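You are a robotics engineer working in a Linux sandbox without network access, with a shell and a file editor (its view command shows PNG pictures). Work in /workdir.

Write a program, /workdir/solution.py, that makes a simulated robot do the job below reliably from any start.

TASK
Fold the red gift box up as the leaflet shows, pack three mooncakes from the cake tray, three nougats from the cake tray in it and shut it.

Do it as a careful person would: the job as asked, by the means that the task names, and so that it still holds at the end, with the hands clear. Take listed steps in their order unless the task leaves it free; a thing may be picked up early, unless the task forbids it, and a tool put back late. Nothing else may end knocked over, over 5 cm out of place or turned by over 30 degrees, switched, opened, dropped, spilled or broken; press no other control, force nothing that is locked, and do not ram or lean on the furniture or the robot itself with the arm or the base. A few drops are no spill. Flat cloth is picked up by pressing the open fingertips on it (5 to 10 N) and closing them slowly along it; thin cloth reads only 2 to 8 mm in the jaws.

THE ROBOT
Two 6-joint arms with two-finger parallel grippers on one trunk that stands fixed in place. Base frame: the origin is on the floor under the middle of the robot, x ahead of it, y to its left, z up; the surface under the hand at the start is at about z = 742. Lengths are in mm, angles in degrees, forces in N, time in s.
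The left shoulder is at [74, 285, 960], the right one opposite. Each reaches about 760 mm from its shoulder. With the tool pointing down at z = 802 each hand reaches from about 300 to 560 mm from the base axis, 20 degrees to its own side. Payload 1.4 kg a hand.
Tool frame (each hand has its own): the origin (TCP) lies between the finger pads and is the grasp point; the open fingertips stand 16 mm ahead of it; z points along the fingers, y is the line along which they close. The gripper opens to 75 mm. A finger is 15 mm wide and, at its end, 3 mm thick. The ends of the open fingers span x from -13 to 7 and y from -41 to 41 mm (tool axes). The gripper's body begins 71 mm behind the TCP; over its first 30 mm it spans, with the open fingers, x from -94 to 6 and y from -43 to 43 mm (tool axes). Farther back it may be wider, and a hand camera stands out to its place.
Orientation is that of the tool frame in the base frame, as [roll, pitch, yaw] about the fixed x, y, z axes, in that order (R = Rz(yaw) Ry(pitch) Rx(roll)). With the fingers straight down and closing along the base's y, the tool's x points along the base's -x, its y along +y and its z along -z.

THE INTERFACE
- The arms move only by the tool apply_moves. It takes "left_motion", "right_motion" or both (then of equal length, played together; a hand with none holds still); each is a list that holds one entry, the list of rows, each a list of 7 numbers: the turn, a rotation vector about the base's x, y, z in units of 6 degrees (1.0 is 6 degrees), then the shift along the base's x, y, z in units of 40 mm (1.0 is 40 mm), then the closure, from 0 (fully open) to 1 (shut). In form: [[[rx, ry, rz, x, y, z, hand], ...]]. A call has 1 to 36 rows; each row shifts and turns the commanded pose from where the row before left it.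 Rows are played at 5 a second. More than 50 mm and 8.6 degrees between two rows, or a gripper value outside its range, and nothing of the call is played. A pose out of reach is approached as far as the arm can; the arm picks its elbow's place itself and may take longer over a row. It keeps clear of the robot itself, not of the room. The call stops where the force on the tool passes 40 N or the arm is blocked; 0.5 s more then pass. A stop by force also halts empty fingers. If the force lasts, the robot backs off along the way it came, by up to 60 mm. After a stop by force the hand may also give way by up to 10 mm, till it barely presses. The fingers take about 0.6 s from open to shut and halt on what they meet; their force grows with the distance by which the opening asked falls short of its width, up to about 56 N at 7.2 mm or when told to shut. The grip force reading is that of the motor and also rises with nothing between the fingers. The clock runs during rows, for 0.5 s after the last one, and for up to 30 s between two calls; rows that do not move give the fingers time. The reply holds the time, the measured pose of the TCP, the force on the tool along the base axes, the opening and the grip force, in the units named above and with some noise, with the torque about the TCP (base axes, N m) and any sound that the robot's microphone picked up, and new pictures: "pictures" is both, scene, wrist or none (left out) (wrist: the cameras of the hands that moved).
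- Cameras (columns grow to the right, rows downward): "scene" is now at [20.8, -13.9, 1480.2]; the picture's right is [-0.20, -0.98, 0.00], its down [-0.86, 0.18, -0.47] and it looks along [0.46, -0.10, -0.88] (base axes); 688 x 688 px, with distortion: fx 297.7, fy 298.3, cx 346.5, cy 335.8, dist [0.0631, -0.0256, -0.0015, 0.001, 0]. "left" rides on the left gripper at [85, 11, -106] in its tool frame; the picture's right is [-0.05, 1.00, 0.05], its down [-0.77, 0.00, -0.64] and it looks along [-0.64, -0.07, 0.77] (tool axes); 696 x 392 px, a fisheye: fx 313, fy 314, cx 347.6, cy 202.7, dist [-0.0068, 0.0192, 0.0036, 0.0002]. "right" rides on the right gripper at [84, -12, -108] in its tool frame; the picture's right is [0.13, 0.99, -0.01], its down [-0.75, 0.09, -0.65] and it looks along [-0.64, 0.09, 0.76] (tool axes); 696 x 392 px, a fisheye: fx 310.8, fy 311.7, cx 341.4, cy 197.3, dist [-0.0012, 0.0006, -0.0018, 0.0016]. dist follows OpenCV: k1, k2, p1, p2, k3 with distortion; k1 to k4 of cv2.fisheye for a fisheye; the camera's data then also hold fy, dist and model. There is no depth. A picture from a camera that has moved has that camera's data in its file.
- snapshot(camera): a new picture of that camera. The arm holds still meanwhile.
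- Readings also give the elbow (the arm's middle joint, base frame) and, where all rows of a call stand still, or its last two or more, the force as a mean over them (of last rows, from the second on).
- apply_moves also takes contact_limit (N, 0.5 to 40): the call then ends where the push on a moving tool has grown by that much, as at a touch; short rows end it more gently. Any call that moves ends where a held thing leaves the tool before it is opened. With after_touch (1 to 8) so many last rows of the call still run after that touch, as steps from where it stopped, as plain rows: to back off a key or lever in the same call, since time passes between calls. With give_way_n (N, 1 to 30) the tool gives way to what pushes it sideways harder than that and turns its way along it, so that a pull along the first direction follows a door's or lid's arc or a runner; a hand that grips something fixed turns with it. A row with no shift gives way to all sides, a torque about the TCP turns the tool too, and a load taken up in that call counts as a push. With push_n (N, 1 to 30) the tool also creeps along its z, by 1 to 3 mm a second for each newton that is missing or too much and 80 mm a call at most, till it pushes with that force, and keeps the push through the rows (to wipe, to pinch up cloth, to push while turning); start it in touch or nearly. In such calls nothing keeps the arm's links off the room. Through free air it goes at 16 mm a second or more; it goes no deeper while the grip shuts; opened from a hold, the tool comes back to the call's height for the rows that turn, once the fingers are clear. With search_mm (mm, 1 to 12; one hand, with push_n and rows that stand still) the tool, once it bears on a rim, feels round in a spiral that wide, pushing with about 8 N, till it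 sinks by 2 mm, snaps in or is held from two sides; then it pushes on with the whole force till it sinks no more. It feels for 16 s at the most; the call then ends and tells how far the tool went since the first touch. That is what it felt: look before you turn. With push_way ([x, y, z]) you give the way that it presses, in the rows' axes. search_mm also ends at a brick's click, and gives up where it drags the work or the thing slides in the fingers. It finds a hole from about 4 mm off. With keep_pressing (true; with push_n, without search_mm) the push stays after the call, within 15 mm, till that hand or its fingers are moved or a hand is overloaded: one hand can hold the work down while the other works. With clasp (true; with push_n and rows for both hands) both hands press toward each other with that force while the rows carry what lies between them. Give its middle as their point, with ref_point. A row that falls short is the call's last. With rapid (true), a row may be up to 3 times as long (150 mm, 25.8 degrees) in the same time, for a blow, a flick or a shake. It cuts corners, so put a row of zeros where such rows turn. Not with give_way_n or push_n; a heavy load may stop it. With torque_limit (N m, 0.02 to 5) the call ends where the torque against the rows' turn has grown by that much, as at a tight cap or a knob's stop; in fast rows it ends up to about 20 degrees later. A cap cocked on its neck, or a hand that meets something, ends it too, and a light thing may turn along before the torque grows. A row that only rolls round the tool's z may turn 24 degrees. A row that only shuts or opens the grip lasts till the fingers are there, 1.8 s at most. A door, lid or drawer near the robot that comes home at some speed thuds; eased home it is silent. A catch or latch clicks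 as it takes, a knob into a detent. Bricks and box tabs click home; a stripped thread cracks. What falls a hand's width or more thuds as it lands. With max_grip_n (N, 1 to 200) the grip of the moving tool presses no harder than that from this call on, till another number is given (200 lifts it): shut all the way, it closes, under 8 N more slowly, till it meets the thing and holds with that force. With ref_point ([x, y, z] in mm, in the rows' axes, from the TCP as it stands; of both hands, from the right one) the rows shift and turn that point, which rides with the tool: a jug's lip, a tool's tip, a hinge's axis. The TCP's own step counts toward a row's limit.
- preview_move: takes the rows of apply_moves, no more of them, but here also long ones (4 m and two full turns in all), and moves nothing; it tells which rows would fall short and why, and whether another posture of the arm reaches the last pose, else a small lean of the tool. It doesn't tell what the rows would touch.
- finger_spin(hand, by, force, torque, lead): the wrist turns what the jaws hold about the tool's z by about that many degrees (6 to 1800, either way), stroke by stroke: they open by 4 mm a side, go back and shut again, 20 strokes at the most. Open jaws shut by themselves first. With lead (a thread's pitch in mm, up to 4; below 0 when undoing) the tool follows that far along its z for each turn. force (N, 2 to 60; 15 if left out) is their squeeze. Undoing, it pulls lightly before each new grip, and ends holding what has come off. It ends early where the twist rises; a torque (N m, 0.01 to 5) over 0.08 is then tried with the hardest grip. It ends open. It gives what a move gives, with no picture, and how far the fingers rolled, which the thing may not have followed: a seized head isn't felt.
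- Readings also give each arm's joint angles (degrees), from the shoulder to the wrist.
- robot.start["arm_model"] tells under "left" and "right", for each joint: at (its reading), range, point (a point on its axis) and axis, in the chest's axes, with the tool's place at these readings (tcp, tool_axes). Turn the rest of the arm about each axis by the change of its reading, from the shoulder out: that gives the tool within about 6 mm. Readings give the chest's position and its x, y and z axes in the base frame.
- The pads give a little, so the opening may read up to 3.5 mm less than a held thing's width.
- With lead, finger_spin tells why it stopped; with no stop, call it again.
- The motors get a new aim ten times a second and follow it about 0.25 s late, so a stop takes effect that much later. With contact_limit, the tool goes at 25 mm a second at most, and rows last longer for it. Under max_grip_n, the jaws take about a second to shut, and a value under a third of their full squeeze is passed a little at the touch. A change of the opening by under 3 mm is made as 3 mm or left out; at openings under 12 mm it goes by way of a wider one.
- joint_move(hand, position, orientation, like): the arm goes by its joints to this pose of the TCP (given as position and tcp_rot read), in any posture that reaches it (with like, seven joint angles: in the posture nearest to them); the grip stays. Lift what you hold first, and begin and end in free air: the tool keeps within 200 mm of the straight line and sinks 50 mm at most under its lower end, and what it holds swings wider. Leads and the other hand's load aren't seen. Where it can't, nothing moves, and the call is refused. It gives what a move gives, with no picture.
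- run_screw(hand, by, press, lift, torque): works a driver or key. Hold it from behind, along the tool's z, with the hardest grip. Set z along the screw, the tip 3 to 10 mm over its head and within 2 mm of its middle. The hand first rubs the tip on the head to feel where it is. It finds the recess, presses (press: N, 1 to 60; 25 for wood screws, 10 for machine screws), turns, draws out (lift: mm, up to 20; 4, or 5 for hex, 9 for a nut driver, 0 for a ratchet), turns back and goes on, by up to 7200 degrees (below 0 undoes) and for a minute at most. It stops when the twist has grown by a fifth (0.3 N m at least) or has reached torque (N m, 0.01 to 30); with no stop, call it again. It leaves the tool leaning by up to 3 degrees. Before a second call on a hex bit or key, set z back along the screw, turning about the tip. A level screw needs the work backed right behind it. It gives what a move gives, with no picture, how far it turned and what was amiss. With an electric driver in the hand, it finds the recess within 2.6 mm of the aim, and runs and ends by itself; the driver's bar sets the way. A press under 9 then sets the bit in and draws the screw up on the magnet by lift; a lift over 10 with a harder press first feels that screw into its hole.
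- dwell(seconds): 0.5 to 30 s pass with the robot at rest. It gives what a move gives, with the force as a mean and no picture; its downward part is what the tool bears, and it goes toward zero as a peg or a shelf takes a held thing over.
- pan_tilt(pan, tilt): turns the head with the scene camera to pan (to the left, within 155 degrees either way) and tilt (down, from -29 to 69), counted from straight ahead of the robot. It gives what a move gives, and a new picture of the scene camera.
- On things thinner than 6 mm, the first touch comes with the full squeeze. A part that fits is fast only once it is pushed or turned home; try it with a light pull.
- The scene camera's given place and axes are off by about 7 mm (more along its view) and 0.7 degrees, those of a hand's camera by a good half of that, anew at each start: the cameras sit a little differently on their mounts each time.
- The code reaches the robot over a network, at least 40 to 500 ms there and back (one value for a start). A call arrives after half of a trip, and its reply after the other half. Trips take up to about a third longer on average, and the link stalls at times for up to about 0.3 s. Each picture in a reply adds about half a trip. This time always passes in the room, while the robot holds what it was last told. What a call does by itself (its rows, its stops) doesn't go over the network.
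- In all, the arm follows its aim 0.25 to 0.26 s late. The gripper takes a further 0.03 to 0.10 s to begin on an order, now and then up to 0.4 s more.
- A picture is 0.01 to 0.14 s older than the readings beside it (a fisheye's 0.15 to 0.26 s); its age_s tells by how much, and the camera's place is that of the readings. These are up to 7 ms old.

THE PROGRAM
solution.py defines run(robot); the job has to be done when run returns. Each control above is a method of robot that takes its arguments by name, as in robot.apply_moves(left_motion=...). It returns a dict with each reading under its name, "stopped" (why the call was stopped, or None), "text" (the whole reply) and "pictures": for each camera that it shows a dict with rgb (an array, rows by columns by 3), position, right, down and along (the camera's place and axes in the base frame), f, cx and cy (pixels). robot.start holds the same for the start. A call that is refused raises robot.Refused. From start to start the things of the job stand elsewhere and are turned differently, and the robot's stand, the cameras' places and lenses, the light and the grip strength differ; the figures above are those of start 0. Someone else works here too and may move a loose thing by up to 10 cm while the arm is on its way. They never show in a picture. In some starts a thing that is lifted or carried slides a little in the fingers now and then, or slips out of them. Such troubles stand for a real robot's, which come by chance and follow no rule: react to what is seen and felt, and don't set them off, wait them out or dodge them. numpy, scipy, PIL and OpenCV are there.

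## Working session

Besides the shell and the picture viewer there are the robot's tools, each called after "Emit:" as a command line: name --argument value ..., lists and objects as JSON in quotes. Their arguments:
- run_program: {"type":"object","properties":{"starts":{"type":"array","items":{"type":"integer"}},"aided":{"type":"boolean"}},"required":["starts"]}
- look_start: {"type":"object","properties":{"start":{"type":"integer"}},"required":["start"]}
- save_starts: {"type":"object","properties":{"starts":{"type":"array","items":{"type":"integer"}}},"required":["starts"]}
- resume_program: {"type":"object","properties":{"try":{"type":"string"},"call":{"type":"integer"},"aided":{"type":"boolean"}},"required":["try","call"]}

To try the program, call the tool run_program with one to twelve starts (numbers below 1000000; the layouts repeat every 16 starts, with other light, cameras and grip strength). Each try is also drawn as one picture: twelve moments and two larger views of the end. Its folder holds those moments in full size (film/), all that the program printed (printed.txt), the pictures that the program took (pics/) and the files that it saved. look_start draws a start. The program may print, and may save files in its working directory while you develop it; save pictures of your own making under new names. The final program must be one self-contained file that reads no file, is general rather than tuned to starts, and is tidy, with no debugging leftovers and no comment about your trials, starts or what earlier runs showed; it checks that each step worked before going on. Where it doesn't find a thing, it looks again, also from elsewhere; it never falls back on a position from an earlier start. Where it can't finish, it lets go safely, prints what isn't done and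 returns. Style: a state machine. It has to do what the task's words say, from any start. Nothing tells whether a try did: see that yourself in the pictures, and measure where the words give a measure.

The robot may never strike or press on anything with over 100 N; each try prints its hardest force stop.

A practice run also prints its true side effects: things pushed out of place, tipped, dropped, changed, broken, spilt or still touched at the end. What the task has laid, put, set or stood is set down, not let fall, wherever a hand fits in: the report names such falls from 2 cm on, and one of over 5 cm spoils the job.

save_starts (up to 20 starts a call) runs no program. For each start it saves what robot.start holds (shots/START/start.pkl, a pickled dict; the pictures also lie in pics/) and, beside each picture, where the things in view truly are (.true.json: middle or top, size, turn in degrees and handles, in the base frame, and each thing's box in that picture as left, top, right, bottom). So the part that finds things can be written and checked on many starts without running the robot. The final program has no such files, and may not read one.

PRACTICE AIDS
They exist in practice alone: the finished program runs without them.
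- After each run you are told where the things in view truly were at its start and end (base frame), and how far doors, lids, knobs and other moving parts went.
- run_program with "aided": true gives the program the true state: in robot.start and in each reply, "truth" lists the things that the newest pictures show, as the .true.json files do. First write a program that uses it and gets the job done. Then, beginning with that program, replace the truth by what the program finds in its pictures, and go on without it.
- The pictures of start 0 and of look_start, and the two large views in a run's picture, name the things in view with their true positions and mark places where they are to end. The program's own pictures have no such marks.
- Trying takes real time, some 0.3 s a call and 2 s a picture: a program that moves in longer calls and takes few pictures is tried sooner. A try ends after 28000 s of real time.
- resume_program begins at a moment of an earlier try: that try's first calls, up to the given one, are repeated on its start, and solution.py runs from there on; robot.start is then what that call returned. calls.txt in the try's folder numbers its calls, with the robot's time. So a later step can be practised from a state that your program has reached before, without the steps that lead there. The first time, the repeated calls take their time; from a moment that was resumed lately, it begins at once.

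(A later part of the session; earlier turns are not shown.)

```bash
cd /workdir && cat src/b_sight.py
```

```text
# ---------------------------------------------------------------- seeing

TABLE_HEIGHT = 742.0
Marks = namedtuple("Marks", "panel points outward face backed cut")


def table_grid(height, step):
    x, y = np.meshgrid(np.arange(100, 950, step), np.arange(-700, 900, step), indexing="ij")
    return np.stack([x, y, np.full(x.shape, height)], -1)


def disc(radius):
    return cv2.getStructuringElement(cv2.MORPH_ELLIPSE, (2 * radius + 1,) * 2)


def sample(image, pixels):
    """The values of an image at these pixels; zero outside it."""
    count = pixels.size // 2
    rows = np.resize(np.clip(pixels, -9, 9999).astype(np.float32), (count // 256 + 1, 256, 2))
    values = cv2.remap(np.float32(image), rows, None, cv2.INTER_LINEAR)
    return values.reshape(-1, *image.shape[2:])[:count].reshape(pixels.shape[:-1] + image.shape[2:])


class View:
    """One picture, with the postures in which the arms were read."""

    def __init__(self, camera, picture, postures):
        self.camera, self.picture, self.postures = camera, picture, postures
        axes = Rotation.from_matrix(np.column_stack([picture[key] for key in ("right", "down", "along")]))
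        self.pose = self.given = frame(axes.as_matrix(), picture["position"])
        rgb = cv2.GaussianBlur(np.asarray(picture["rgb"], np.float32), (0, 0), 0.7)
        table = sample(rgb, self.project(table_grid(TABLE_HEIGHT, 10)[20:60, 25:130]))
        white = np.median(np.r_[table[table.min(2) > np.maximum(0.68 * table.max(2), 90)], [(128, 128, 128)] * 20], 0)
        self.rgb = rgb * np.float32(white.mean() / white)
        red, green, blue = np.moveaxis(self.rgb, -1, 0)
        self.redness = (red - green) / (red + green + 30)
        self.colours = {  # mooncakes are wrapped in yellow and nougats in green
            "mooncake": (np.minimum(red, green) - blue - np.maximum(0.7 * red - green, 0)) / (np.maximum(red, green) + 20),
            "nougat": (1.5 * green - red - 0.5 * blue) / (green + 20) * (green > 1.12 * red),
        }
        dark = ((self.rgb.max(2) < 100) & (red - green < 22)).astype(np.uint8)
        hidden = cv2.dilate(cv2.erode(dark, disc(2 if camera == "scene" else 4)), disc(4 if camera == "scene" else 8))
        if camera == "scene":
            for posture in postures.values():
                for point in np.concatenate([np.linspace(*posture.points[i:i + 2], 12) for i in (1, 2)]):
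                    radius = 55 * picture["f"] / ((point - self.pose[:3, 3]) @ self.pose[:3, 2])
                    centre = np.clip(self.project(point + 25 * Z), -999, 1999)
                    cv2.circle(hidden, centre.astype(int).tolist(), int(abs(radius)), 1, -1)
            deck = [(x, y, DECK_TOP) for x in (0, DECK_FRONT + 25) for y in (-450, 0, 450)]
            cv2.fillConvexPoly(hidden, cv2.convexHull(self.project(np.array(deck)).astype(np.int32)), 1)
        self.clear = 1 - hidden.astype(np.float32)
        cakes = cv2.erode(np.uint8(np.maximum(*self.colours.values()) > 0.3), disc(1))
        self.bare = self.clear * (1 - cv2.dilate(cakes, disc(3 if camera == "scene" else 12)))
        self.card = np.clip((self.redness - 0.16) * 15, -1, 1) * self.bare

    def project(self, points):
        x, y, z = np.moveaxis((points - self.pose[:3, 3]) @ self.pose[:3, :3], -1, 0)
        lens = self.picture
        k = lens["dist"]
        if lens["model"] == "fisheye":
            radius = np.hypot(x, y) + 1e-9
            angle = np.minimum(np.arctan2(radius, z), 1.6)
            scale = angle * np.polyval([*k[::-1], 1], angle ** 2) / radius
            u, v = x * scale, y * scale
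        else:
            x, y = x / z, y / z
            square = np.minimum(x * x + y * y, 3)
            scale = np.polyval([k[4], k[1], k[0], 1], square)
            u = x * scale + 2 * k[2] * x * y + k[3] * (square + 2 * x * x)
            v = y * scale + 2 * k[3] * x * y + k[2] * (square + 2 * y * y)
        return np.stack([lens["cx"] + lens["f"] * u, lens["cy"] + lens["fy"] * v], -1)

    def scale(self, points):
        return self.picture["f"] / length(points - self.pose[:3, 3])

    def fingertip(self, tip, root):
        """The pixel of the dark fingertip that is expected at `tip`."""
        tip, root = self.project(np.array([tip, root]))
        grid = tip + np.stack(np.meshgrid(*[np.arange(-80, 80, 0.4)] * 2), -1)
        dark = (sample(self.rgb, grid).max(2) < 95).astype(np.uint8)
        labels = cv2.connectedComponents(cv2.morphologyEx(dark, cv2.MORPH_OPEN, disc(3)))[1]
        pixels = grid[labels == np.bincount(labels[(length(grid - root) < 15) & (labels > 0)], minlength=1).argmax()]
        ahead = pixels @ unit(tip - root)
        return pixels[ahead > ahead.max() - 1.5].mean(0) + 0.7 * unit(tip - root)

    def find_card(self, angles, box, turns):
        """The pose at which card that is folded so covers the most red; `box` stands unless another is clearly better."""
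        points = card_balls(panel_poses(np.eye(4), angles))[:, :3]
        points = points + 0.03 * (points.mean(0) - points)
        grid = table_grid(box[2, 3], 5)
        middle = grid.reshape(-1, 3)[cv2.GaussianBlur(sample(self.card, self.project(grid)), (0, 0), 20).argmax()]

        def pose(trials):
            return frame(turn(Z, trials[..., 3]), trials[..., :3]) @ frame(origin=points.mean(0) * (-1, -1, 0))

        def score(poses):
            return sample(self.card, self.project(apply(poses, points))).mean(-1)

        matches = [(box, score(box) + 0.12)]
        for yaw in bearing(box[:, 0]) + turns:
            best, match = climb(lambda trials: score(pose(trials)), np.r_[middle, yaw], (80, 80, 0, 50), 160, 7)
            matches.append((pose(best), match))
        return max(matches, key=lambda match: match[1])[0]

    def cover(self, poses, names):
        """The pixels that these panels cover."""
        mask = np.zeros(self.redness.shape, np.uint8)
        for name in names:
            outline = self.project(apply(poses[name], MARK_PLACE[MARK_PANEL == list(PANELS).index(name)]))
            cv2.fillPoly(mask, [outline.round().astype(np.int32)], 1)
        return mask

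    def marks(self, poses, chosen=slice(None)):
        """Those marks that no panel hides; they are backed if card shows beyond them, and cut if a raised cut edge shows."""
        stack = np.array(list(poses.values()))
        panel, eye = MARK_PANEL[chosen], self.pose[:3, 3]
        rotation = stack[panel, :3, :3]
        points = np.einsum("nij,nj->ni", rotation, MARK_PLACE[chosen]) + stack[panel, :3, 3]
        outward = np.einsum("nij,nj->ni", rotation, MARK_NORMAL[chosen])
        covered, backed = np.zeros((2, len(points)), bool)
        for index, (pose, (starts, _, normals)) in enumerate(zip(stack, BORDERS)):
            origin = (eye - pose[:3, 3]) @ pose[:3, :3]
            rays = np.array([points - eye, points + 4 * outward - eye]) @ pose[:3, :3]
            share = -origin[2] / (rays[..., 2] + 1e-9)
            outside = ((origin + share[..., None] * rays) @ normals.T - (starts * normals).sum(1)).max(2)
            met = (share > 0) & (panel != index)
            covered |= met[0] & (outside[0] < 3) & (share[0] < 1)
            backed |= met[1] & (outside[1] < 1)
        cut = MARK_CUT[chosen] & (points[:, 2] > stack[0, 2, 3] + 8)
        cut &= dot(outward, unit(eye - points)) * CARD * self.scale(points) > 0.7
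        return Marks(*(column[~covered] for column in (panel, points, outward, rotation[:, :, 2], backed, cut)))

    def edges(self, poses):
        """Those marks at which red should end in this picture: panel, point, pixel and direction."""
        panel, points, outward, face, backed, cut = self.marks(poses)
        facing = dot(face, unit(self.pose[:3, 3] - points))
        points = points + scaled(np.sign(facing) * CARD / 2, face)
        pixels, along, beyond = self.project(np.array([points, points + np.cross(face, outward), points + outward]))
        across = unit(along - pixels)[:, ::-1] * (1, -1)
        across = scaled(np.sign(dot(across, beyond - pixels)), across)
        keep = (~backed | cut) & (abs(facing) > 0.12) & (sample(self.bare, pixels) > 0.99)
        return panel[keep], points[keep], pixels[keep], across[keep]

    def stripes(self, poses, chosen):
        """The votes of those marks at which a cut edge should show its corrugation."""
        _, points, outward, face, _, cut = self.marks(poses, chosen)
        aside = unit(np.cross(np.cross(face, outward), self.pose[:3, 3] - points))
        along, across = np.meshgrid(np.linspace(-7, 7, 8), (-2.5, 0, 2.5), indexing="ij")
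        pixels = self.project((points + scaled(along[..., None], np.cross(face, outward)) + scaled(across[..., None], aside))[:, :, cut])
        changes = np.diff(sample(self.redness, pixels), axis=0)
        ripple = (abs(changes).sum(0) - abs(changes.sum(0))).max(0)
        return np.minimum(ripple / 0.04 - 1, 1) @ sample(self.bare, pixels).min((0, 1))

    def steps(self, pixels, across, offsets):
        """How sharply red ends at each offset from each pixel."""
        line = pixels[:, None] + offsets[..., None] * across[:, None]
        before, after = line - 1.2 * across[:, None], line + 1.2 * across[:, None]
        inside = sample(self.redness, before)
        return (inside - sample(self.redness, after)) * (inside > 0.12) * (sample(self.bare, after) > 0.99)


class Belief:
    """A Kalman filter over the box's pose and creases and over the errors of arms and cameras."""

    SPREAD = {
        "box": [30, 30, 10, 5],
        "folds": [0.2] * len(FOLDS),
        "scene": [5, 5, 9, 0.7, 0.7, 0.7],
        **{hand: [1.0, 1.0, 1.0, 2.5, 2.5, 2.5] for hand in HANDS},
        **{hand + " sag": [0.01, 0.1, 0.1, 0.7, 0.7, 0.01] for hand in HANDS},
        **{hand + " camera": [0.4, 0.4, 0.4, 0.4, 0.4, 0.4] for hand in HANDS},
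    }
    PLAY = np.array([0.15, 0.1, 0.1, 0.4, 0.4, 0.4])

    def __init__(self):
        ends = np.cumsum([len(spread) for spread in self.SPREAD.values()])
        self.slot = {key: np.arange(end - len(self.SPREAD[key]), end) for key, end in zip(self.SPREAD, ends)}
        self.mean = np.zeros(ends[-1])
        self.mean[2] = TABLE_HEIGHT
        self.covariance = np.diag(np.concatenate(list(self.SPREAD.values())) ** 2.0)
        self.mount, self.play = {}, dict.fromkeys(("scene", *HANDS), 0)

    @property
    def box(self):
        *origin, yaw = self.mean[self.slot["box"]]
        return frame(turn(Z, yaw), origin)

    @property
    def angles(self):
        return dict(zip(FOLDS, self.mean[self.slot["folds"]]))

    def poses(self, angles=()):
        return panel_poses(self.box, {**self.angles, **dict(angles)})

    def expect_box(self, pose, spread):
        slot = self.slot["box"][[0, 1, 3]]
        self.mean[slot] = *pose[:2, 3], bearing(pose[:, 0])
        self.covariance[slot, slot] += (spread * np.array([1, 1, 0.4])) ** 2

    def expect_fold(self, name, angle, spread=6):
        index = self.slot["folds"][FOLDS.index(name)]
        self.mean[index] = angle
        self.covariance[index, :] = self.covariance[:, index] = 0
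        self.covariance[index, index] = spread ** 2

    def loosen(self, spread):
        """Allow for the box having shifted and its bent creases having crept."""
        slot = self.slot["folds"]
        self.covariance[slot, slot] += (spread * np.where(self.mean[slot] > 15, 0.4, 0.1)) ** 2
        self.expect_box(self.box, spread)

    def arm_error(self, hand, posture):
        """The motion from where a hand is read to where it is."""
        sag = self.mean[self.slot[hand + " sag"]] * posture.weight()
        return posture.displacement(self.mean[self.slot[hand]] + sag + self.play[hand])

    def find_mount(self, view):
        """Find how a hand camera sits from its open fingertips; tell whether they were seen."""
        hand = view.postures[view.camera].pose
        tips, roots = np.array([[(2, y, -1.8) for y in (-38.7, 38.7)], [(-3, y, -30) for y in (-41, 41)]])
        seen = [view.fingertip(*apply(hand, pair)) for pair in zip(tips, roots)]
        fit = least_squares(lambda shift: (view.project(apply(hand, tips - shift)) - seen).ravel(), np.zeros(3))
        if length(fit.x) < 20 and abs(fit.fun).max() < 1.5:
            self.mount[view.camera] = fit.x
        return view.camera in self.mount

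    def place(self, view):
        """Put a view's camera where it is believed to be."""
        if view.camera == "scene":
            error, anchor = self.mean[self.slot["scene"]], view.given
            view.anchor = view.pose = anchor @ frame(turn(error[3:], 1), error[:3])
        else:
            error, posture = self.mean[self.slot[view.camera + " camera"]], view.postures[view.camera]
            view.anchor = self.arm_error(view.camera, posture) @ posture.pose
            mount = frame(turn(error[3:], 1), error[:3] + self.mount[view.camera])
            view.pose = view.anchor @ mount @ np.linalg.inv(posture.pose) @ view.given
        return view

    def find_folds(self, views, states):
        """Set creases to that of the states at which the box's outline and edges fit the pictures best."""
        moving = [name for name in PANELS if any(carried_by(fold, name) for fold in states[0])]
        marks = np.isin(MARK_PANEL, [list(PANELS).index(name) for name in moving])
        trials = [self.poses(state) for state in states]
        scores = np.array([-3.0 * sum(abs(state[name] - self.angles[name]) for name in state) for state in states])
        for view in map(self.place, views):
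            votes = view.card * (1 - cv2.dilate(view.cover(trials[0], set(PANELS) - set(moving)), disc(2)))
            votes /= view.scale(apply(trials[0][moving[0]], PANELS[moving[0]].hinge)) ** 2
            for number, poses in enumerate(trials):
                scores[number] += (votes * view.cover(poses, moving)).sum() + 40 * view.stripes(poses, marks)
        for name, angle in states[scores.argmax()].items():
            self.expect_fold(name, angle, 3)

    def sensitivity(self, view, poses, edges):
        """How far each edge moves in a picture with each number of the state, and with the joints' play."""
        panel, points, pixels, across = edges
        shift = ((view.project(points + 0.1 * np.eye(3)[:, None]) - pixels) * across).sum(2).T * 10

        def turning(centres, axes):
            return np.radians(np.cross(points, shift) @ axes.T + shift @ np.cross(centres, axes).T)

        rows, play = np.zeros((len(points), len(self.mean))), np.zeros((len(points), 6))
        rows[:, self.slot["box"]] = np.c_[shift, turning(self.box[:3, 3], Z[None])]
        hinges = np.array([apply(poses[name], PANELS[name].hinge) for name in FOLDS])
        axes = np.array([poses[name][:3, :3] @ np.cross(PANELS[name].outward, Z) for name in FOLDS])
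        rows[:, self.slot["folds"]] = turning(hinges, axes) * CARRIES[panel]
        camera = -np.c_[shift @ view.anchor[:3, :3], turning(view.anchor[:3, 3], view.anchor[:3, :3].T)]
        if view.camera == "scene":
            rows[:, self.slot["scene"]] = camera
        else:
            posture = view.postures[view.camera]
            play = -turning(posture.points, posture.axes)
            rows[:, self.slot[view.camera]] = play
            rows[:, self.slot[view.camera + " sag"]] = play * posture.weight()
            rows[:, self.slot[view.camera + " camera"]] = camera
        return rows, play

    def update(self, views):
        """Fit the model's edges to pictures, searching ever more narrowly; tell what share of them was found."""
        size = len(self.mean)
        prior = np.r_[self.mean, np.zeros(6 * len(views))]
        spread = np.diag(np.r_[np.zeros(size), np.tile(self.PLAY ** 2, len(views))])
        spread[:size, :size] = self.covariance
        state, stiffness = prior.copy(), np.linalg.inv(spread)
        for width in (2.5, 1.8, 1.2, 0.8, 0.5, 0.3, 0.15, 0, 0):
            poses = self.poses()
            information, pull, matches = stiffness.copy(), stiffness @ (prior - state), [False]
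            for number, view in enumerate(views):
                own = slice(size + 6 * number, size + 6 * number + 6)
                self.play[view.camera] = state[own]
                edges = self.place(view).edges(poses)
                _, points, pixels, across = edges
                if len(points) < 10:
                    continue
                scale = view.scale(points)
                rows = np.zeros((len(pixels), len(state)))
                rows[:, :size], rows[:, own] = self.sensitivity(view, poses, edges)
                reach = np.clip(width * np.sqrt(((rows @ spread) * rows).sum(1)), 2 + scale, 60)
                shares = np.linspace(-1, 1, 81)
                steps = view.steps(pixels, across, reach[:, None] * shares)
                best = (steps / (1 + shares ** 2)).argmax(1)
                found = (steps.max(1) > 0.05) & (abs(shares[best]) < 1)
                miss = reach * shares[best]
                weight = found / (1 + (3 * shares[best]) ** 2) / (4 + 4 * scale ** 2 + reach ** 2 / 4)
                information += (rows.T * weight) @ rows
                pull += rows.T @ (weight * miss)
                matches += list(found)
            state += np.linalg.solve(information, pull)
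            self.mean = state[:size].copy()
        self.covariance = np.linalg.inv(information)[:size, :size]
        return np.mean(matches)
```

```bash
cd /workdir && cat src/bb_things.py; cat dev/b.py dev/harness.py; ls dev dev/exp* 2>/dev/null | head -80
```

```text
# ---------------------------------------------------------------- cakes, tray and table

KINDS = ("mooncake", "nougat")
CAKE_SIZE, CAKE_SHAPE = 47.0, np.array([1, 1, 0.43])
TRAY_FLOOR, TRAY_RIM = 4.0, 12.0
Cake = namedtuple("Cake", "kind foot yaw size match")
Tray = namedtuple("Tray", "pose size match")
Table = namedtuple("Table", "normals offsets")


def make_wrapper():
    """Points on a cake of size one, with their normals and areas; the band on its top counts against its colour."""
    def scatter(count):
        return [((index + 0.5) / count - 0.5, (index * 0.618034 + 0.5 / count) % 1 - 0.5) for index in range(count)]

    patches = [((x, y, 1), Z, (-0.3 if 0.24 < x < 0.47 and abs(y) < 0.45 else 1) / 144) for x, y in scatter(144)]
    for normal in (X, Y, -X, -Y):
        patches += [(normal / 2 + x * np.cross(normal, Z) + (y + 0.5) * Z, normal, CAKE_SHAPE[2] / 55) for x, y in scatter(55)]
    return [np.array(column, float) for column in zip(*patches)]


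WRAPPER_PLACE, WRAPPER_NORMAL, WRAPPER_AREA = make_wrapper()
RIM_NORMAL = np.repeat([X, Y, -X, -Y], 17, 0)
RIM_PLACE = RIM_NORMAL / 2 + scaled(np.tile(np.linspace(-0.42, 0.42, 17), 4), np.cross(Z, RIM_NORMAL))


def fit_cake(view, guess, spread, sizes=7):
    """The cake near a guess that fits a picture best."""
    colour, sight = view.colours[guess.kind], unit(view.pose[:3, 3] - guess.foot)
    around = guess.foot + WRAPPER_PLACE * (guess.size * CAKE_SHAPE + (spread, spread, 0))
    full = max(np.percentile(sample(colour, view.project(around)), 93), 0.25)
    votes = np.clip(6 * colour / full - 2.7, -1, 1) * np.maximum(view.clear, colour > full / 2)

    def score(trials):
        turns, sizes = turn(Z, -trials[:, 3]), trials[:, 4]
        points = trials[:, None, :3] + sizes[:, None, None] * (WRAPPER_PLACE * CAKE_SHAPE) @ turns
        shown = np.maximum(WRAPPER_NORMAL @ turns @ sight, 0) * WRAPPER_AREA
        return dot(sample(votes, view.project(points)), shown) * (sizes / guess.size) ** 2

    best, match = climb(score, np.r_[guess.foot, 0, guess.size], (spread, spread, 0, 200, sizes))
    return Cake(guess.kind, best[:3], *best[3:], match)


def find_cakes(view, floor):
    """The cakes that a picture shows, best first: patches of their colour that are as large as a cake and no larger."""
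    grid, cakes = table_grid(floor, 4), []
    for kind in KINDS:
        patch = np.float32(sample(view.colours[kind], view.project(grid + 17 * Z)) > 0.17)
        fill = cv2.blur(patch, (9, 9)) * (cv2.dilate(cv2.blur(patch, (31, 31)), disc(35)) < 0.8) * (grid[..., 0] < 750)
        while fill.max() > 0.45:
            place = grid.reshape(-1, 3)[fill.argmax()]
            cake = fit_cake(view, Cake(kind, place, 0, CAKE_SIZE, 0), 12)
            cakes += [cake] * int(cake.match > 0.3 and all(length(cake.foot - known.foot) > 36 for known in cakes))
            fill[length(grid - cake.foot) < 40] = 0
    return sorted(cakes, key=lambda cake: -cake.match)


def cake_balls(cakes):
    corners = np.array(list(product((-0.36, 0, 0.36), (-0.36, 0, 0.36), (0.25,))))
    return balls_at(np.reshape([cake.foot + cake.size * corners @ turn(Z, -cake.yaw) for cake in cakes], (-1, 3)), 8)


def fit_tray(view, middle, cakes, spread):
    """The tray near a point of the table: its rim is a thin dark line around the cakes."""
    grey, free = np.log(view.rgb.mean(2) + 10), np.uint8(view.card < -0.5)
    corners = cake_balls(cakes)[:, :3]
    for pixel in view.project(corners):
        cv2.circle(free, pixel.round().astype(int).tolist(), 4, 0, -1)

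    def tray(trials, match=0):
        return Tray(frame(turn(Z, trials[..., 3]), trials[..., :3]), trials[..., 4:], match)

    def score(trials):
        pose, size, _ = tray(trials)
        pixels = view.project(np.array([apply(pose, RIM_PLACE * size[:, None] + out * RIM_NORMAL + 6 * Z) for out in (-2, -11, 7)]))
        shades = sample(grey, pixels)
        line = np.clip(shades[1:] - shades[0], -0.04, 0.1).mean(0) * sample(free, pixels).min(0)
        outside = (abs(apply(np.linalg.inv(pose), corners)) - size[:, None] / 2)[..., :2].max(2) + 8
        return 10 * line.mean(1) - 0.002 * np.clip(outside, 0, 10).sum(1)

    fits = [climb(score, np.r_[middle, yaw, 190, 268, 0], (spread, spread, 0, 12, 22, 26, 0)) for yaw in range(0, 180, 20)]
    return tray(*max(fits, key=lambda fit: fit[1]))


def rim_balls(tray):
    return balls_at(apply(tray.pose, RIM_PLACE * tray.size - 3 * RIM_NORMAL + 7 * Z), 5)


def find_table(view, points):
    """The right and the front edge of the table on which these points lie. An edge may hide behind the deck."""
    def score(normals, offsets, places):
        line = scaled(offsets, normals)[:, None] + scaled(places, np.cross(Z, normals)[:, None]) + points[0, 2] * Z
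        pixels = view.project(line + scaled([[[5], [13], [21]], [[-5], [-13], [-21]]], normals)[..., None, :])
        pixels = np.moveaxis(pixels, 2, 0)
        step = length(np.diff(np.median(sample(view.rgb, pixels), 2), axis=1))[:, 0]
        return ((np.minimum(step, 14 + 0.1 * step) - 9) * (sample(view.card, pixels).max((1, 2)) < -0.5)).mean(1)

    def right_score(trials):
        normals = heading(trials[:, 0])
        return score(normals, (normals @ points.T).min(1) - trials[:, 1], -np.arange(330, 900, 15))

    (yaw, beyond), _ = climb(right_score, np.array([90, 330]), (30, 290))
    normals = heading(np.array([yaw, yaw - 90]))
    right, front = (normals @ points.T).min(1) - (beyond, 20)
    fronts = np.arange(front, 0, -2)
    scores = score(np.tile(normals[1], (len(fronts), 1)), fronts, right + np.arange(20, 1300, 15))
    return Table(normals, np.array([right, fronts[scores.argmax()]]))


def inset(table, points):
    """How far points lie inside the table's edges."""
    return (points @ table.normals.T - table.offsets).min(-1)


def find_clutter(view, height, known):
    """Balls that cover what else stands on the table: coloured things, and the leaflet with its two large red pictures."""
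    grid = table_grid(height, 5)
    pixels = view.project(grid)
    rgb, apart = sample(view.rgb, pixels), gap(balls_at(grid[:, :, None], 0), known) > 30
    cold = (rgb[..., 1] > 1.4 * rgb[..., 0] + 10) & apart
    balls = [balls_at(grid[::5, ::5][cv2.erode(np.uint8(cold), disc(3))[::5, ::5] > 0] + 20 * Z, 35)]
    pictures = cv2.morphologyEx(np.uint8((sample(view.redness, pixels) > 0.25) & apart), cv2.MORPH_OPEN, disc(4))
    count, labels = cv2.connectedComponents(pictures)
    middles = sorted((grid[labels == label].mean(0) for label in range(1, count)), key=lambda middle: middle[0])[:2]
    if len(middles) == 2:
        along = unit(np.subtract(*sorted(middles, key=lambda middle: -middle[1])))
        foot = frame(turn(Z, bearing(along) - 90), np.mean(middles, 0))
        balls.append(balls_at(apply(foot, [(0.3 * z - 45, y, z) for y in range(-200, 193, 32) for z in range(0, 260, 40)]), 30))
    return np.concatenate(balls)

# b.py exp [run call] : sources + harness + experiment -> solution.py ;  b.py final : sources only
import sys,glob,base64,zlib
s=''.join(open(f).read() for f in sorted(glob.glob('/workdir/src/*.py')))
if sys.argv[1]!='final':
    st=''
    if len(sys.argv)>2:
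        d=sorted(glob.glob(f'/workdir/runs/{int(sys.argv[2]):03d}_*'))[0]; st=base64.b64encode(zlib.compress(open(f'{d}/cp{sys.argv[3]}.pkl','rb').read())).decode()
    s+=open('/workdir/dev/harness.py').read()+f'STATE={st!r}\n'+open(f'/workdir/dev/{sys.argv[1]}.py').read()
compile(s,'s','exec'); open('/workdir/solution.py','w').write(s)

# ================= dev harness
import pickle, base64, traceback, zlib, time as _time, sys as _sys
np.set_printoptions(precision=1, suppress=True, linewidth=170)
LOG = open('log.txt', 'w')
def say(*a): _print(*a, file=LOG, flush=True)
_print = print
def print(*a): say('  !!', *a)
def ab(n): return {'lid': 'lid'}.get(n, ''.join(w[0] for w in n.split()))
def I(v): return '(' + ','.join('%.0f' % x for x in np.ravel(v)) + ')'
def PB(b): return I([*b[:2, 3], bearing(b[:, 0])])
class Spy:
    def __init__(s, r, n): s.r = r; s.n = n; s.start = r.start; s.Refused = r.Refused; s.log = []; s.T = {}; s.said = {}; s.job = None; s.last = r.start; s.truth(r.start)
    def truth(s, r):
        o = ''
        for t in r.get('truth') or []:
            n = t['name'].replace('red gift box ', ''); s.T[n] = t
            v = round(t['now']) if 'now' in t else (*map(int, t['centre']), int(t['yaw']), t['tilt']) if n in ('red gift box', 'cake tray') else 0
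            if v != s.said.get(n, 0): s.said[n] = v; o += ' %s=%s' % (ab(n), str(v).replace(' ', ''))
        return o
    def __getattr__(s, name):
        def call(**k):
            r = getattr(s.r, name)(**k); s.n += 1
            if name == 'preview_move': return r
            s.last = {**s.last, **r}
            o = ''
            f = lambda v: ' '.join('%.0f' % x for x in v)
            for h in HANDS:
                if h + '_motion' in k and s.job:
                    A = s.job.arms; A.reading = r
                    o += ' %s[%s] F(%s) w%.0f' % (h[0], ' '.join('%.1f' % x for x in apply(np.linalg.inv(s.job.belief.box), A.tip(h))), f(r[h + '_contact_force']), r[h + '_gripper_width'])
            for l in r['text'].split('\n'):
                if l and not l.startswith(('time_s', 'left_', 'right_', 'chest', 'head pan', 'left joints allow', 'right joints allow', 'taken', 'stops so far')): o += ' !' + l[:260]
            o += s.truth(r)
            if o: say('#%d' % s.n + o)
            pics = {c: dict(p, rgb=cv2.imencode('.jpg', np.asarray(p['rgb']), [1, 96, cv2.IMWRITE_JPEG_SAMPLING_FACTOR, cv2.IMWRITE_JPEG_SAMPLING_FACTOR_444])[1]) for c, p in (r.get('pictures') or {}).items()}
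            s.log.append(dict(n=s.n, name=name, args=k, r={**s.last, 'pictures': pics}, T=dict(s.T), B=pickle.dumps(s.job.belief.__dict__) if pics else None))
            return r
        return call
    def mark(s, tag):
        j = s.job
        say('== %s @%d t=%.0f cpu=%.0f' % (tag, s.n, s.last['time_s'], _time.process_time()))
        flat = lambda v: ('NT', type(v).__name__, tuple(v)) if hasattr(v, '_fields') else [flat(x) for x in v] if type(v) is list else v
        open('cp%d.pkl' % s.n, 'wb').write(pickle.dumps((s.n, j.belief.__dict__, j.arms.command, j.arms.opening, {k: flat(v) for k, v in j.__dict__.items() if k not in ('arms', 'belief', 'robot')})))
def unflat(v): return globals()[v[1]](*v[2]) if type(v) is tuple and len(v) == 3 and type(v[0]) is str and v[0] == 'NT' else [unflat(x) for x in v] if type(v) is list else v
def wrap(owner, name, after):
    f = owner[name] if type(owner) is dict else getattr(owner, name)
    def g(*a, **k):
        r = None
        try:
            r = f(*a, **k); return r
        finally: after(r, *a, **k)
    owner.__setitem__(name, g) if type(owner) is dict else setattr(owner, name, g)
AG = [0]; SAID = {}
def _upd(r, B, views): AG[0] = r or 0; SPY.log[-1].setdefault('fits', []).append((None, pickle.dumps(B.__dict__), [v.camera for v in views]))
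def _fit(tag):
    def f(r, j, *a, **k):
        A = j.belief.angles; T = SPY.T; b = T.get('red gift box')
        say('   %s %.2f' % (tag, AG[0]), *([PB(j.belief.box) + ('e' + I([*(j.belief.mean[:3] - b['centre']), wrapped(j.belief.mean[3] - b['yaw'])]) if b else '')] * (tag != 'gl')),
            *['%s=%.0f' % (ab(n), A[n]) + ('(%.0f)' % T[n]['now'] if n in T and abs(T[n]['now'] - A[n]) > 2 else '') for n in FOLDS
              if tag != 'gl' and (abs(A[n] - SAID.get(n, 0)) > 4 or (n in T and abs(T[n]['now'] - A[n]) > 8))])
        if tag != 'gl': SAID.update(A)
    return f
def _ch(c): return I([x for x in c if np.ndim(x) == 0 and not isinstance(x, Crease)]) if np.ndim(c[0]) == 0 else ''
def _lean(w): return '%.0f' % np.degrees(np.arccos(-w.goals[0].pose[2, 2].clip(-1, 1)))
def _tray(r, j, *a):
    t = SPY.T.get('cake tray')
    if j.tray: say('   tray', PB(j.tray.pose) + I(j.tray.size[:2]), '%.2f' % j.tray.match, 'e' + I(j.tray.pose[:2, 3] - t['centre'][:2]) if t else '', ''.join(sorted(c.kind[0] for c in j.cakes)))
def _cake(r, view, guess, spread, *a):
    if r and _sys._getframe(2).f_code.co_name != 'find_cakes':
        T = [t for t in SPY.last.get('truth') or [] if t['name'] == r.kind]; t = min(T, key=lambda t: length(r.foot - t['centre']), default=None)
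        say('   cake', r.kind[0], I(r.foot - guess.foot), '%.0f %.2f' % (r.size, r.match), 'e' + I([*(r.foot - t['centre'])[:2], wrapped(r.yaw - t['yaw'], 90)]) if t else '')
def instrument():
    wrap(Belief, 'update', _upd); wrap(Worker, 'survey', _fit('sv')); wrap(Worker, 'glance', _fit('gl')); wrap(Worker, 'calibrate', _fit('cal'))
    wrap(Worker, 'hover', lambda r, j, ways: say('   ways', *[h[0] + _ch(w.choice) + _lean(w) for h, w in ways.items()]))
    wrap(Worker, 'better_place', lambda r, j, works: r and r[1] and say('   slide', PB(r[0])))
    wrap(Worker, 'see_tray', _tray); wrap(globals(), 'fit_cake', _cake)
def until(j, *ends):
    while j.state in STATES and j.state not in ends:
        n = SPY.n; s = j.state; j.step()
        if SPY.n > n: SPY.mark(s)
def main(j): until(j); say('END', j.state); j.finish()
def run(robot):
    global SPY
    st = pickle.loads(zlib.decompress(base64.b64decode(STATE))) if STATE else None
    SPY = Spy(robot, st[0] if st else 0); j = SPY.job = Job(SPY); instrument()
    if st: j.belief.__dict__.update(st[1]); j.arms.command, j.arms.opening = st[2:4]; j.__dict__.update({k: unflat(v) for k, v in st[4].items()})
    try: main(j)
    except Exception: say("EXC " + "".join(traceback.format_exc().splitlines(1)[-1:])[:300] + " ".join(f"{f.name}:{f.lineno}" for f in traceback.extract_tb(_sys.exc_info()[2])))
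    finally:
        SPY.mark('end'); pickle.dump(SPY.log, open('out2.pkl', 'wb'))
dev:
b.py
c.sh
col.py
colfit.py
e1.py
e2.py
e3.py
e4.py
e5.py
e6.py
e7.py
fake.py
feas.py
ff.py
fit0.py
full.py
g.sh
harness.py
l.sh
lib0.py
ll.sh
mk.py
ov.py
p.py
pr.py
s.py
scenes.py
shut_ok.py
sl.py
sub.py
sum.py
t.py
tv.py
v.py
```

```bash
cd /workdir && cat dev/fake.py | head -150; cat dev/c.sh dev/g.sh dev/sum.py
```

```text
# kinematic dry run of solution.py on stored overview pictures, assuming every step works: fake.py [starts]
import sys,os,pickle,time,glob; KS=sys.argv[1:] or ['17']; os.makedirs('/workdir/tmp/f'+KS[0],exist_ok=True); os.chdir('/workdir/tmp/f'+KS[0])
exec(compile(open('/workdir/solution.py').read(),'/workdir/solution.py','exec'))
class Fake:
    Refused=OSError
    def __init__(s,k):
        s.start=pickle.load(open('/workdir/shots/%d/start.pkl'%(int(k)%16),'rb')); s.r=dict(s.start,text=''); s.warned=set()
        L=pickle.load(open((glob.glob(f'/workdir/runs/077_start{k}')+glob.glob(f'/workdir/runs/09*_start{k}'))[0]+'/out2.pkl','rb'))
        p=[e for e in L if 'scene' in e['r']['pictures']][0]['r']['pictures']['scene']; s.pic=dict(s.start['pictures'],scene=dict(p,rgb=cv2.imdecode(p['rgb'],1)))
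        if STATE:
            st=pickle.loads(zlib.decompress(base64.b64decode(STATE)))
            for h in HANDS:
                T=st[2][h]@np.linalg.inv(TIP); s.r[h+'_position']=T[:3,3]; s.r[h+'_tcp_rot']=Rotation.from_matrix(T[:3,:3]).as_euler('xyz',degrees=True)
            s.start=dict(s.r)
    def warn(s,what,*a):
        if (SPY.n,what) not in s.warned: s.warned.add((SPY.n,what)); say('  ',what,[f.name for f in traceback.extract_stack() if f.name not in('g','call','move','apply_moves','warn')][-2:],*a)
    def apply_moves(s,**k):
        hs=[h for h in HANDS if h+'_motion' in k]; j=SPY.job; names=[f.name for f in traceback.extract_stack()]
        card=j.room_for_hand.obstacles if 'travel' in names else NOTHING
        for i in range(len(k[hs[0]+'_motion'][0])):
            B={}
            for h in HANDS:
                row=np.array(k[h+'_motion'][0][i]) if h in hs else np.r_[np.zeros(6),1-s.r[h+'_gripper_width']/75]; assert length(row[:3])*6<8.6 and length(row[3:6])*40<50
                s.r[h+'_position']=s.r[h+'_position']+row[3:6]*40; s.r[h+'_gripper_width']=max(75*(1-row[6]),47*(j.state in('take cake','place cake')))
                R=Rotation.from_rotvec(row[:3]*6,degrees=True)*Rotation.from_euler('xyz',s.r[h+'_tcp_rot'],degrees=True); s.r[h+'_tcp_rot']=R.as_euler('xyz',degrees=True)
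                P=Posture(h,frame(R.as_matrix(),s.r[h+'_position'])@TIP); B[h]=P.balls(s.r[h+'_gripper_width'])
                if P.margin<1: s.warn('UNREACH',h,I(P.pose[:3,3]),I(P.angles))
                if deck_gap(B[h])<3 and abs(P.pose[1,3])<450: s.warn('DECK',h,I(P.pose[:3,3]),I(deck_gap(B[h])))
                if gap(B[h],card)<-2 and i>2 and h in hs: s.warn('HIT',h,I(P.pose[:3,3]),I(gap(B[h],card)))
            if gap(*B.values())<8: s.warn('ARMS',I(gap(*B.values())))
        return dict(s.r,pictures=None,text='heard: click' if j.state=='roll front' and any(abs(k[h+'_motion'][0][-1][6]-1+10.5/75)<1e-3 for h in hs) else '')
    def dwell(s,**k): return dict(s.r,pictures=None)
    pan_tilt=dwell
    def snapshot(s,camera): return dict(text='',pictures={camera:s.pic[camera]})
_u=Belief.update; Belief.update=lambda s,v:_u(s,v) if not s.mount else 1
Arms.force=lambda s,h:np.array([0,0,19.])
_aim=Arms.aim; Arms.aim=lambda s,h,g:_aim(s,h,g._replace(force=np.zeros(3)))
Belief.find_folds=lambda *a:0
Belief.find_mount=lambda s,v:s.mount.setdefault(v.camera,np.zeros(3)) is not None
_f=View.find_card; View.find_card=lambda s,a,b,t:b if SPY.job.belief.mount else _f(s,a,b,t)
_t=Worker.see_tray; Worker.see_tray=lambda j,v:j.table or _t(j,v)
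_c=Worker.see_cakes; Worker.see_cakes=lambda j,v:j.table or _c(j,v)
_k=fit_cake; fit_cake=lambda v,g,*a:g._replace(match=1) if SPY.job.table else _k(v,g,*a)
_i=instrument
def topview(j,name):
    im=np.full((900,1500,3),255,np.uint8); P=lambda p:(int(800-p[1]),int(900-p[0]))
    for B,c in ((j.clutter,(200,200,200)),(card_balls(j.belief.poses()),(0,0,255)),(rim_balls(j.tray),(0,0,0)),(cake_balls(j.cakes),(0,160,0))):
        for b in B: cv2.circle(im,P(b),int(b[3]),c,-1)
    for n,o in zip(*j.table): cv2.line(im,P(n*o+1500*np.cross(Z,n)),P(n*o-1500*np.cross(Z,n)),(255,0,0),2)
    for h in HANDS: cv2.circle(im,P(FOOT[h]),10,(0,0,0),-1); cv2.circle(im,P(FOOT[h]),490,(0,200,200),1)
    cv2.imwrite('/workdir/tmp/%s.png'%name,cv2.resize(im,None,fx=.5,fy=.5,interpolation=cv2.INTER_AREA))
if os.environ.get('TOP'):
    def main(j): until(j,os.environ['TOP']); topview(j,'top'+k)
for k in KS:
    LOG=open('log.txt','w'); t=time.time(); run(Fake(k)); instrument=lambda:0
    _print(k,'cpu %.0f'%(time.time()-t),' '.join(l.strip() if not l.startswith('==') else '|'+ab(l[3:l.index('@')]) for l in open('log.txt') if not l.startswith(('#','   sv','   gl','   cake','   ways','   tray'))).replace(' |','|').replace('|tc|pc','.')[:int(os.environ.get('W',900))])
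#!/bin/bash
# c.sh run start from to [hand] : compact log of one hand
h=${5:-r}; o=$([ $h = r ] && echo l || echo r); [ $h = b ] && o=X
/workdir/dev/g.sh $1 $2 $3 $4 300 | sed -E "s/ $o\[[^]]*\] F\([^)]*\) w[0-9]+//; s/!stopped in row [0-9]+ \([a-z ]*\): the held thing left the tool; the commanded pose is now the measured one\.?/!HELD/; s/; the commanded pose is now the measured one//; s/(-?[0-9]+)\.[0-9]([] ])/\1\2/g; s/rgb=\(([-0-9]+,[-0-9]+),[0-9]+,([-0-9]+),0\)/B(\1,\2)/" | grep -v -E "^   gl|^#[0-9]+$"
#!/bin/bash
# g.sh run start from to [width]
awk -v a=$3 -v b=$4 '/^#/{n=substr($1,2)+0} /^==/{match($0,/@[0-9]+/); n=substr($0,RSTART+1,RLENGTH-1)+0} n>=a&&n<=b' /workdir/runs/$(printf %03d $1)_start$2/log.txt | cut -c1-${5:-200}
# sum.py run [starts] : one-line summaries
import sys,glob,re
ab=lambda n:''.join(w[0] for w in n.split())
for d in sorted(glob.glob(f'/workdir/runs/{int(sys.argv[1]):03d}_*'),key=lambda d:int(d.split('start')[1])):
    k=d.split('start')[1]
    if sys.argv[2:] and k not in sys.argv[2:]: continue
    o='';last=''
    for l in open(d+'/log.txt'):
        if l.startswith('=='): o+='|'+ab(l[3:l.index('@')])+re.search(r'@(\d+)',l)[1]; t=l[l.index('t='):].strip()
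        elif l.startswith('  !!'):
            m=l.split(':',1)[1].strip()[:44]; o+=' !'+(m if m!=last else '"'); last=m
        elif l.startswith(('EXC','END')): o+=' '+l.strip()
        elif l.startswith('   slide'): o+=' >'+l.split()[1]
    print(k,o,t)
```

```bash
cd /workdir && ls; cat dev/full.py dev/e1.py | head -30; ls dev/exp.py
```

```text
dev
pics
runs
shots
solution.py
src
src_old
start0
tmp

def main(j):
    j.go(950, left=AWAY['left'], right=frame(attitude(40), (380, -50, 860)))
    rnd = np.random.default_rng(1); out = []; h = 'right'
    while len(out) < 700:
        T = frame(LEANS[rnd.integers(len(LEANS))][1] @ attitude(rnd.uniform(0, 360)), (rnd.uniform(200, 300), rnd.uniform(-100, 220), rnd.uniform(740, 830)))
        P = Posture(h, T); w = rnd.choice([0, 72])
        if P.margin < 8 or not 0 < deck_gap(P.balls(w)) < 60: continue
        rows = [Arms.row((j.arms.command[h], w), (shifted(T, 60 * X), w)), Arms.row((shifted(T, 60 * X), w), (T, w))]
        out.append((T, w, j.robot.preview_move(right_motion=[rows])['text']))
    pickle.dump(out, open('deck.pkl', 'wb'))ls: cannot access 'dev/exp.py': No such file or directory
```

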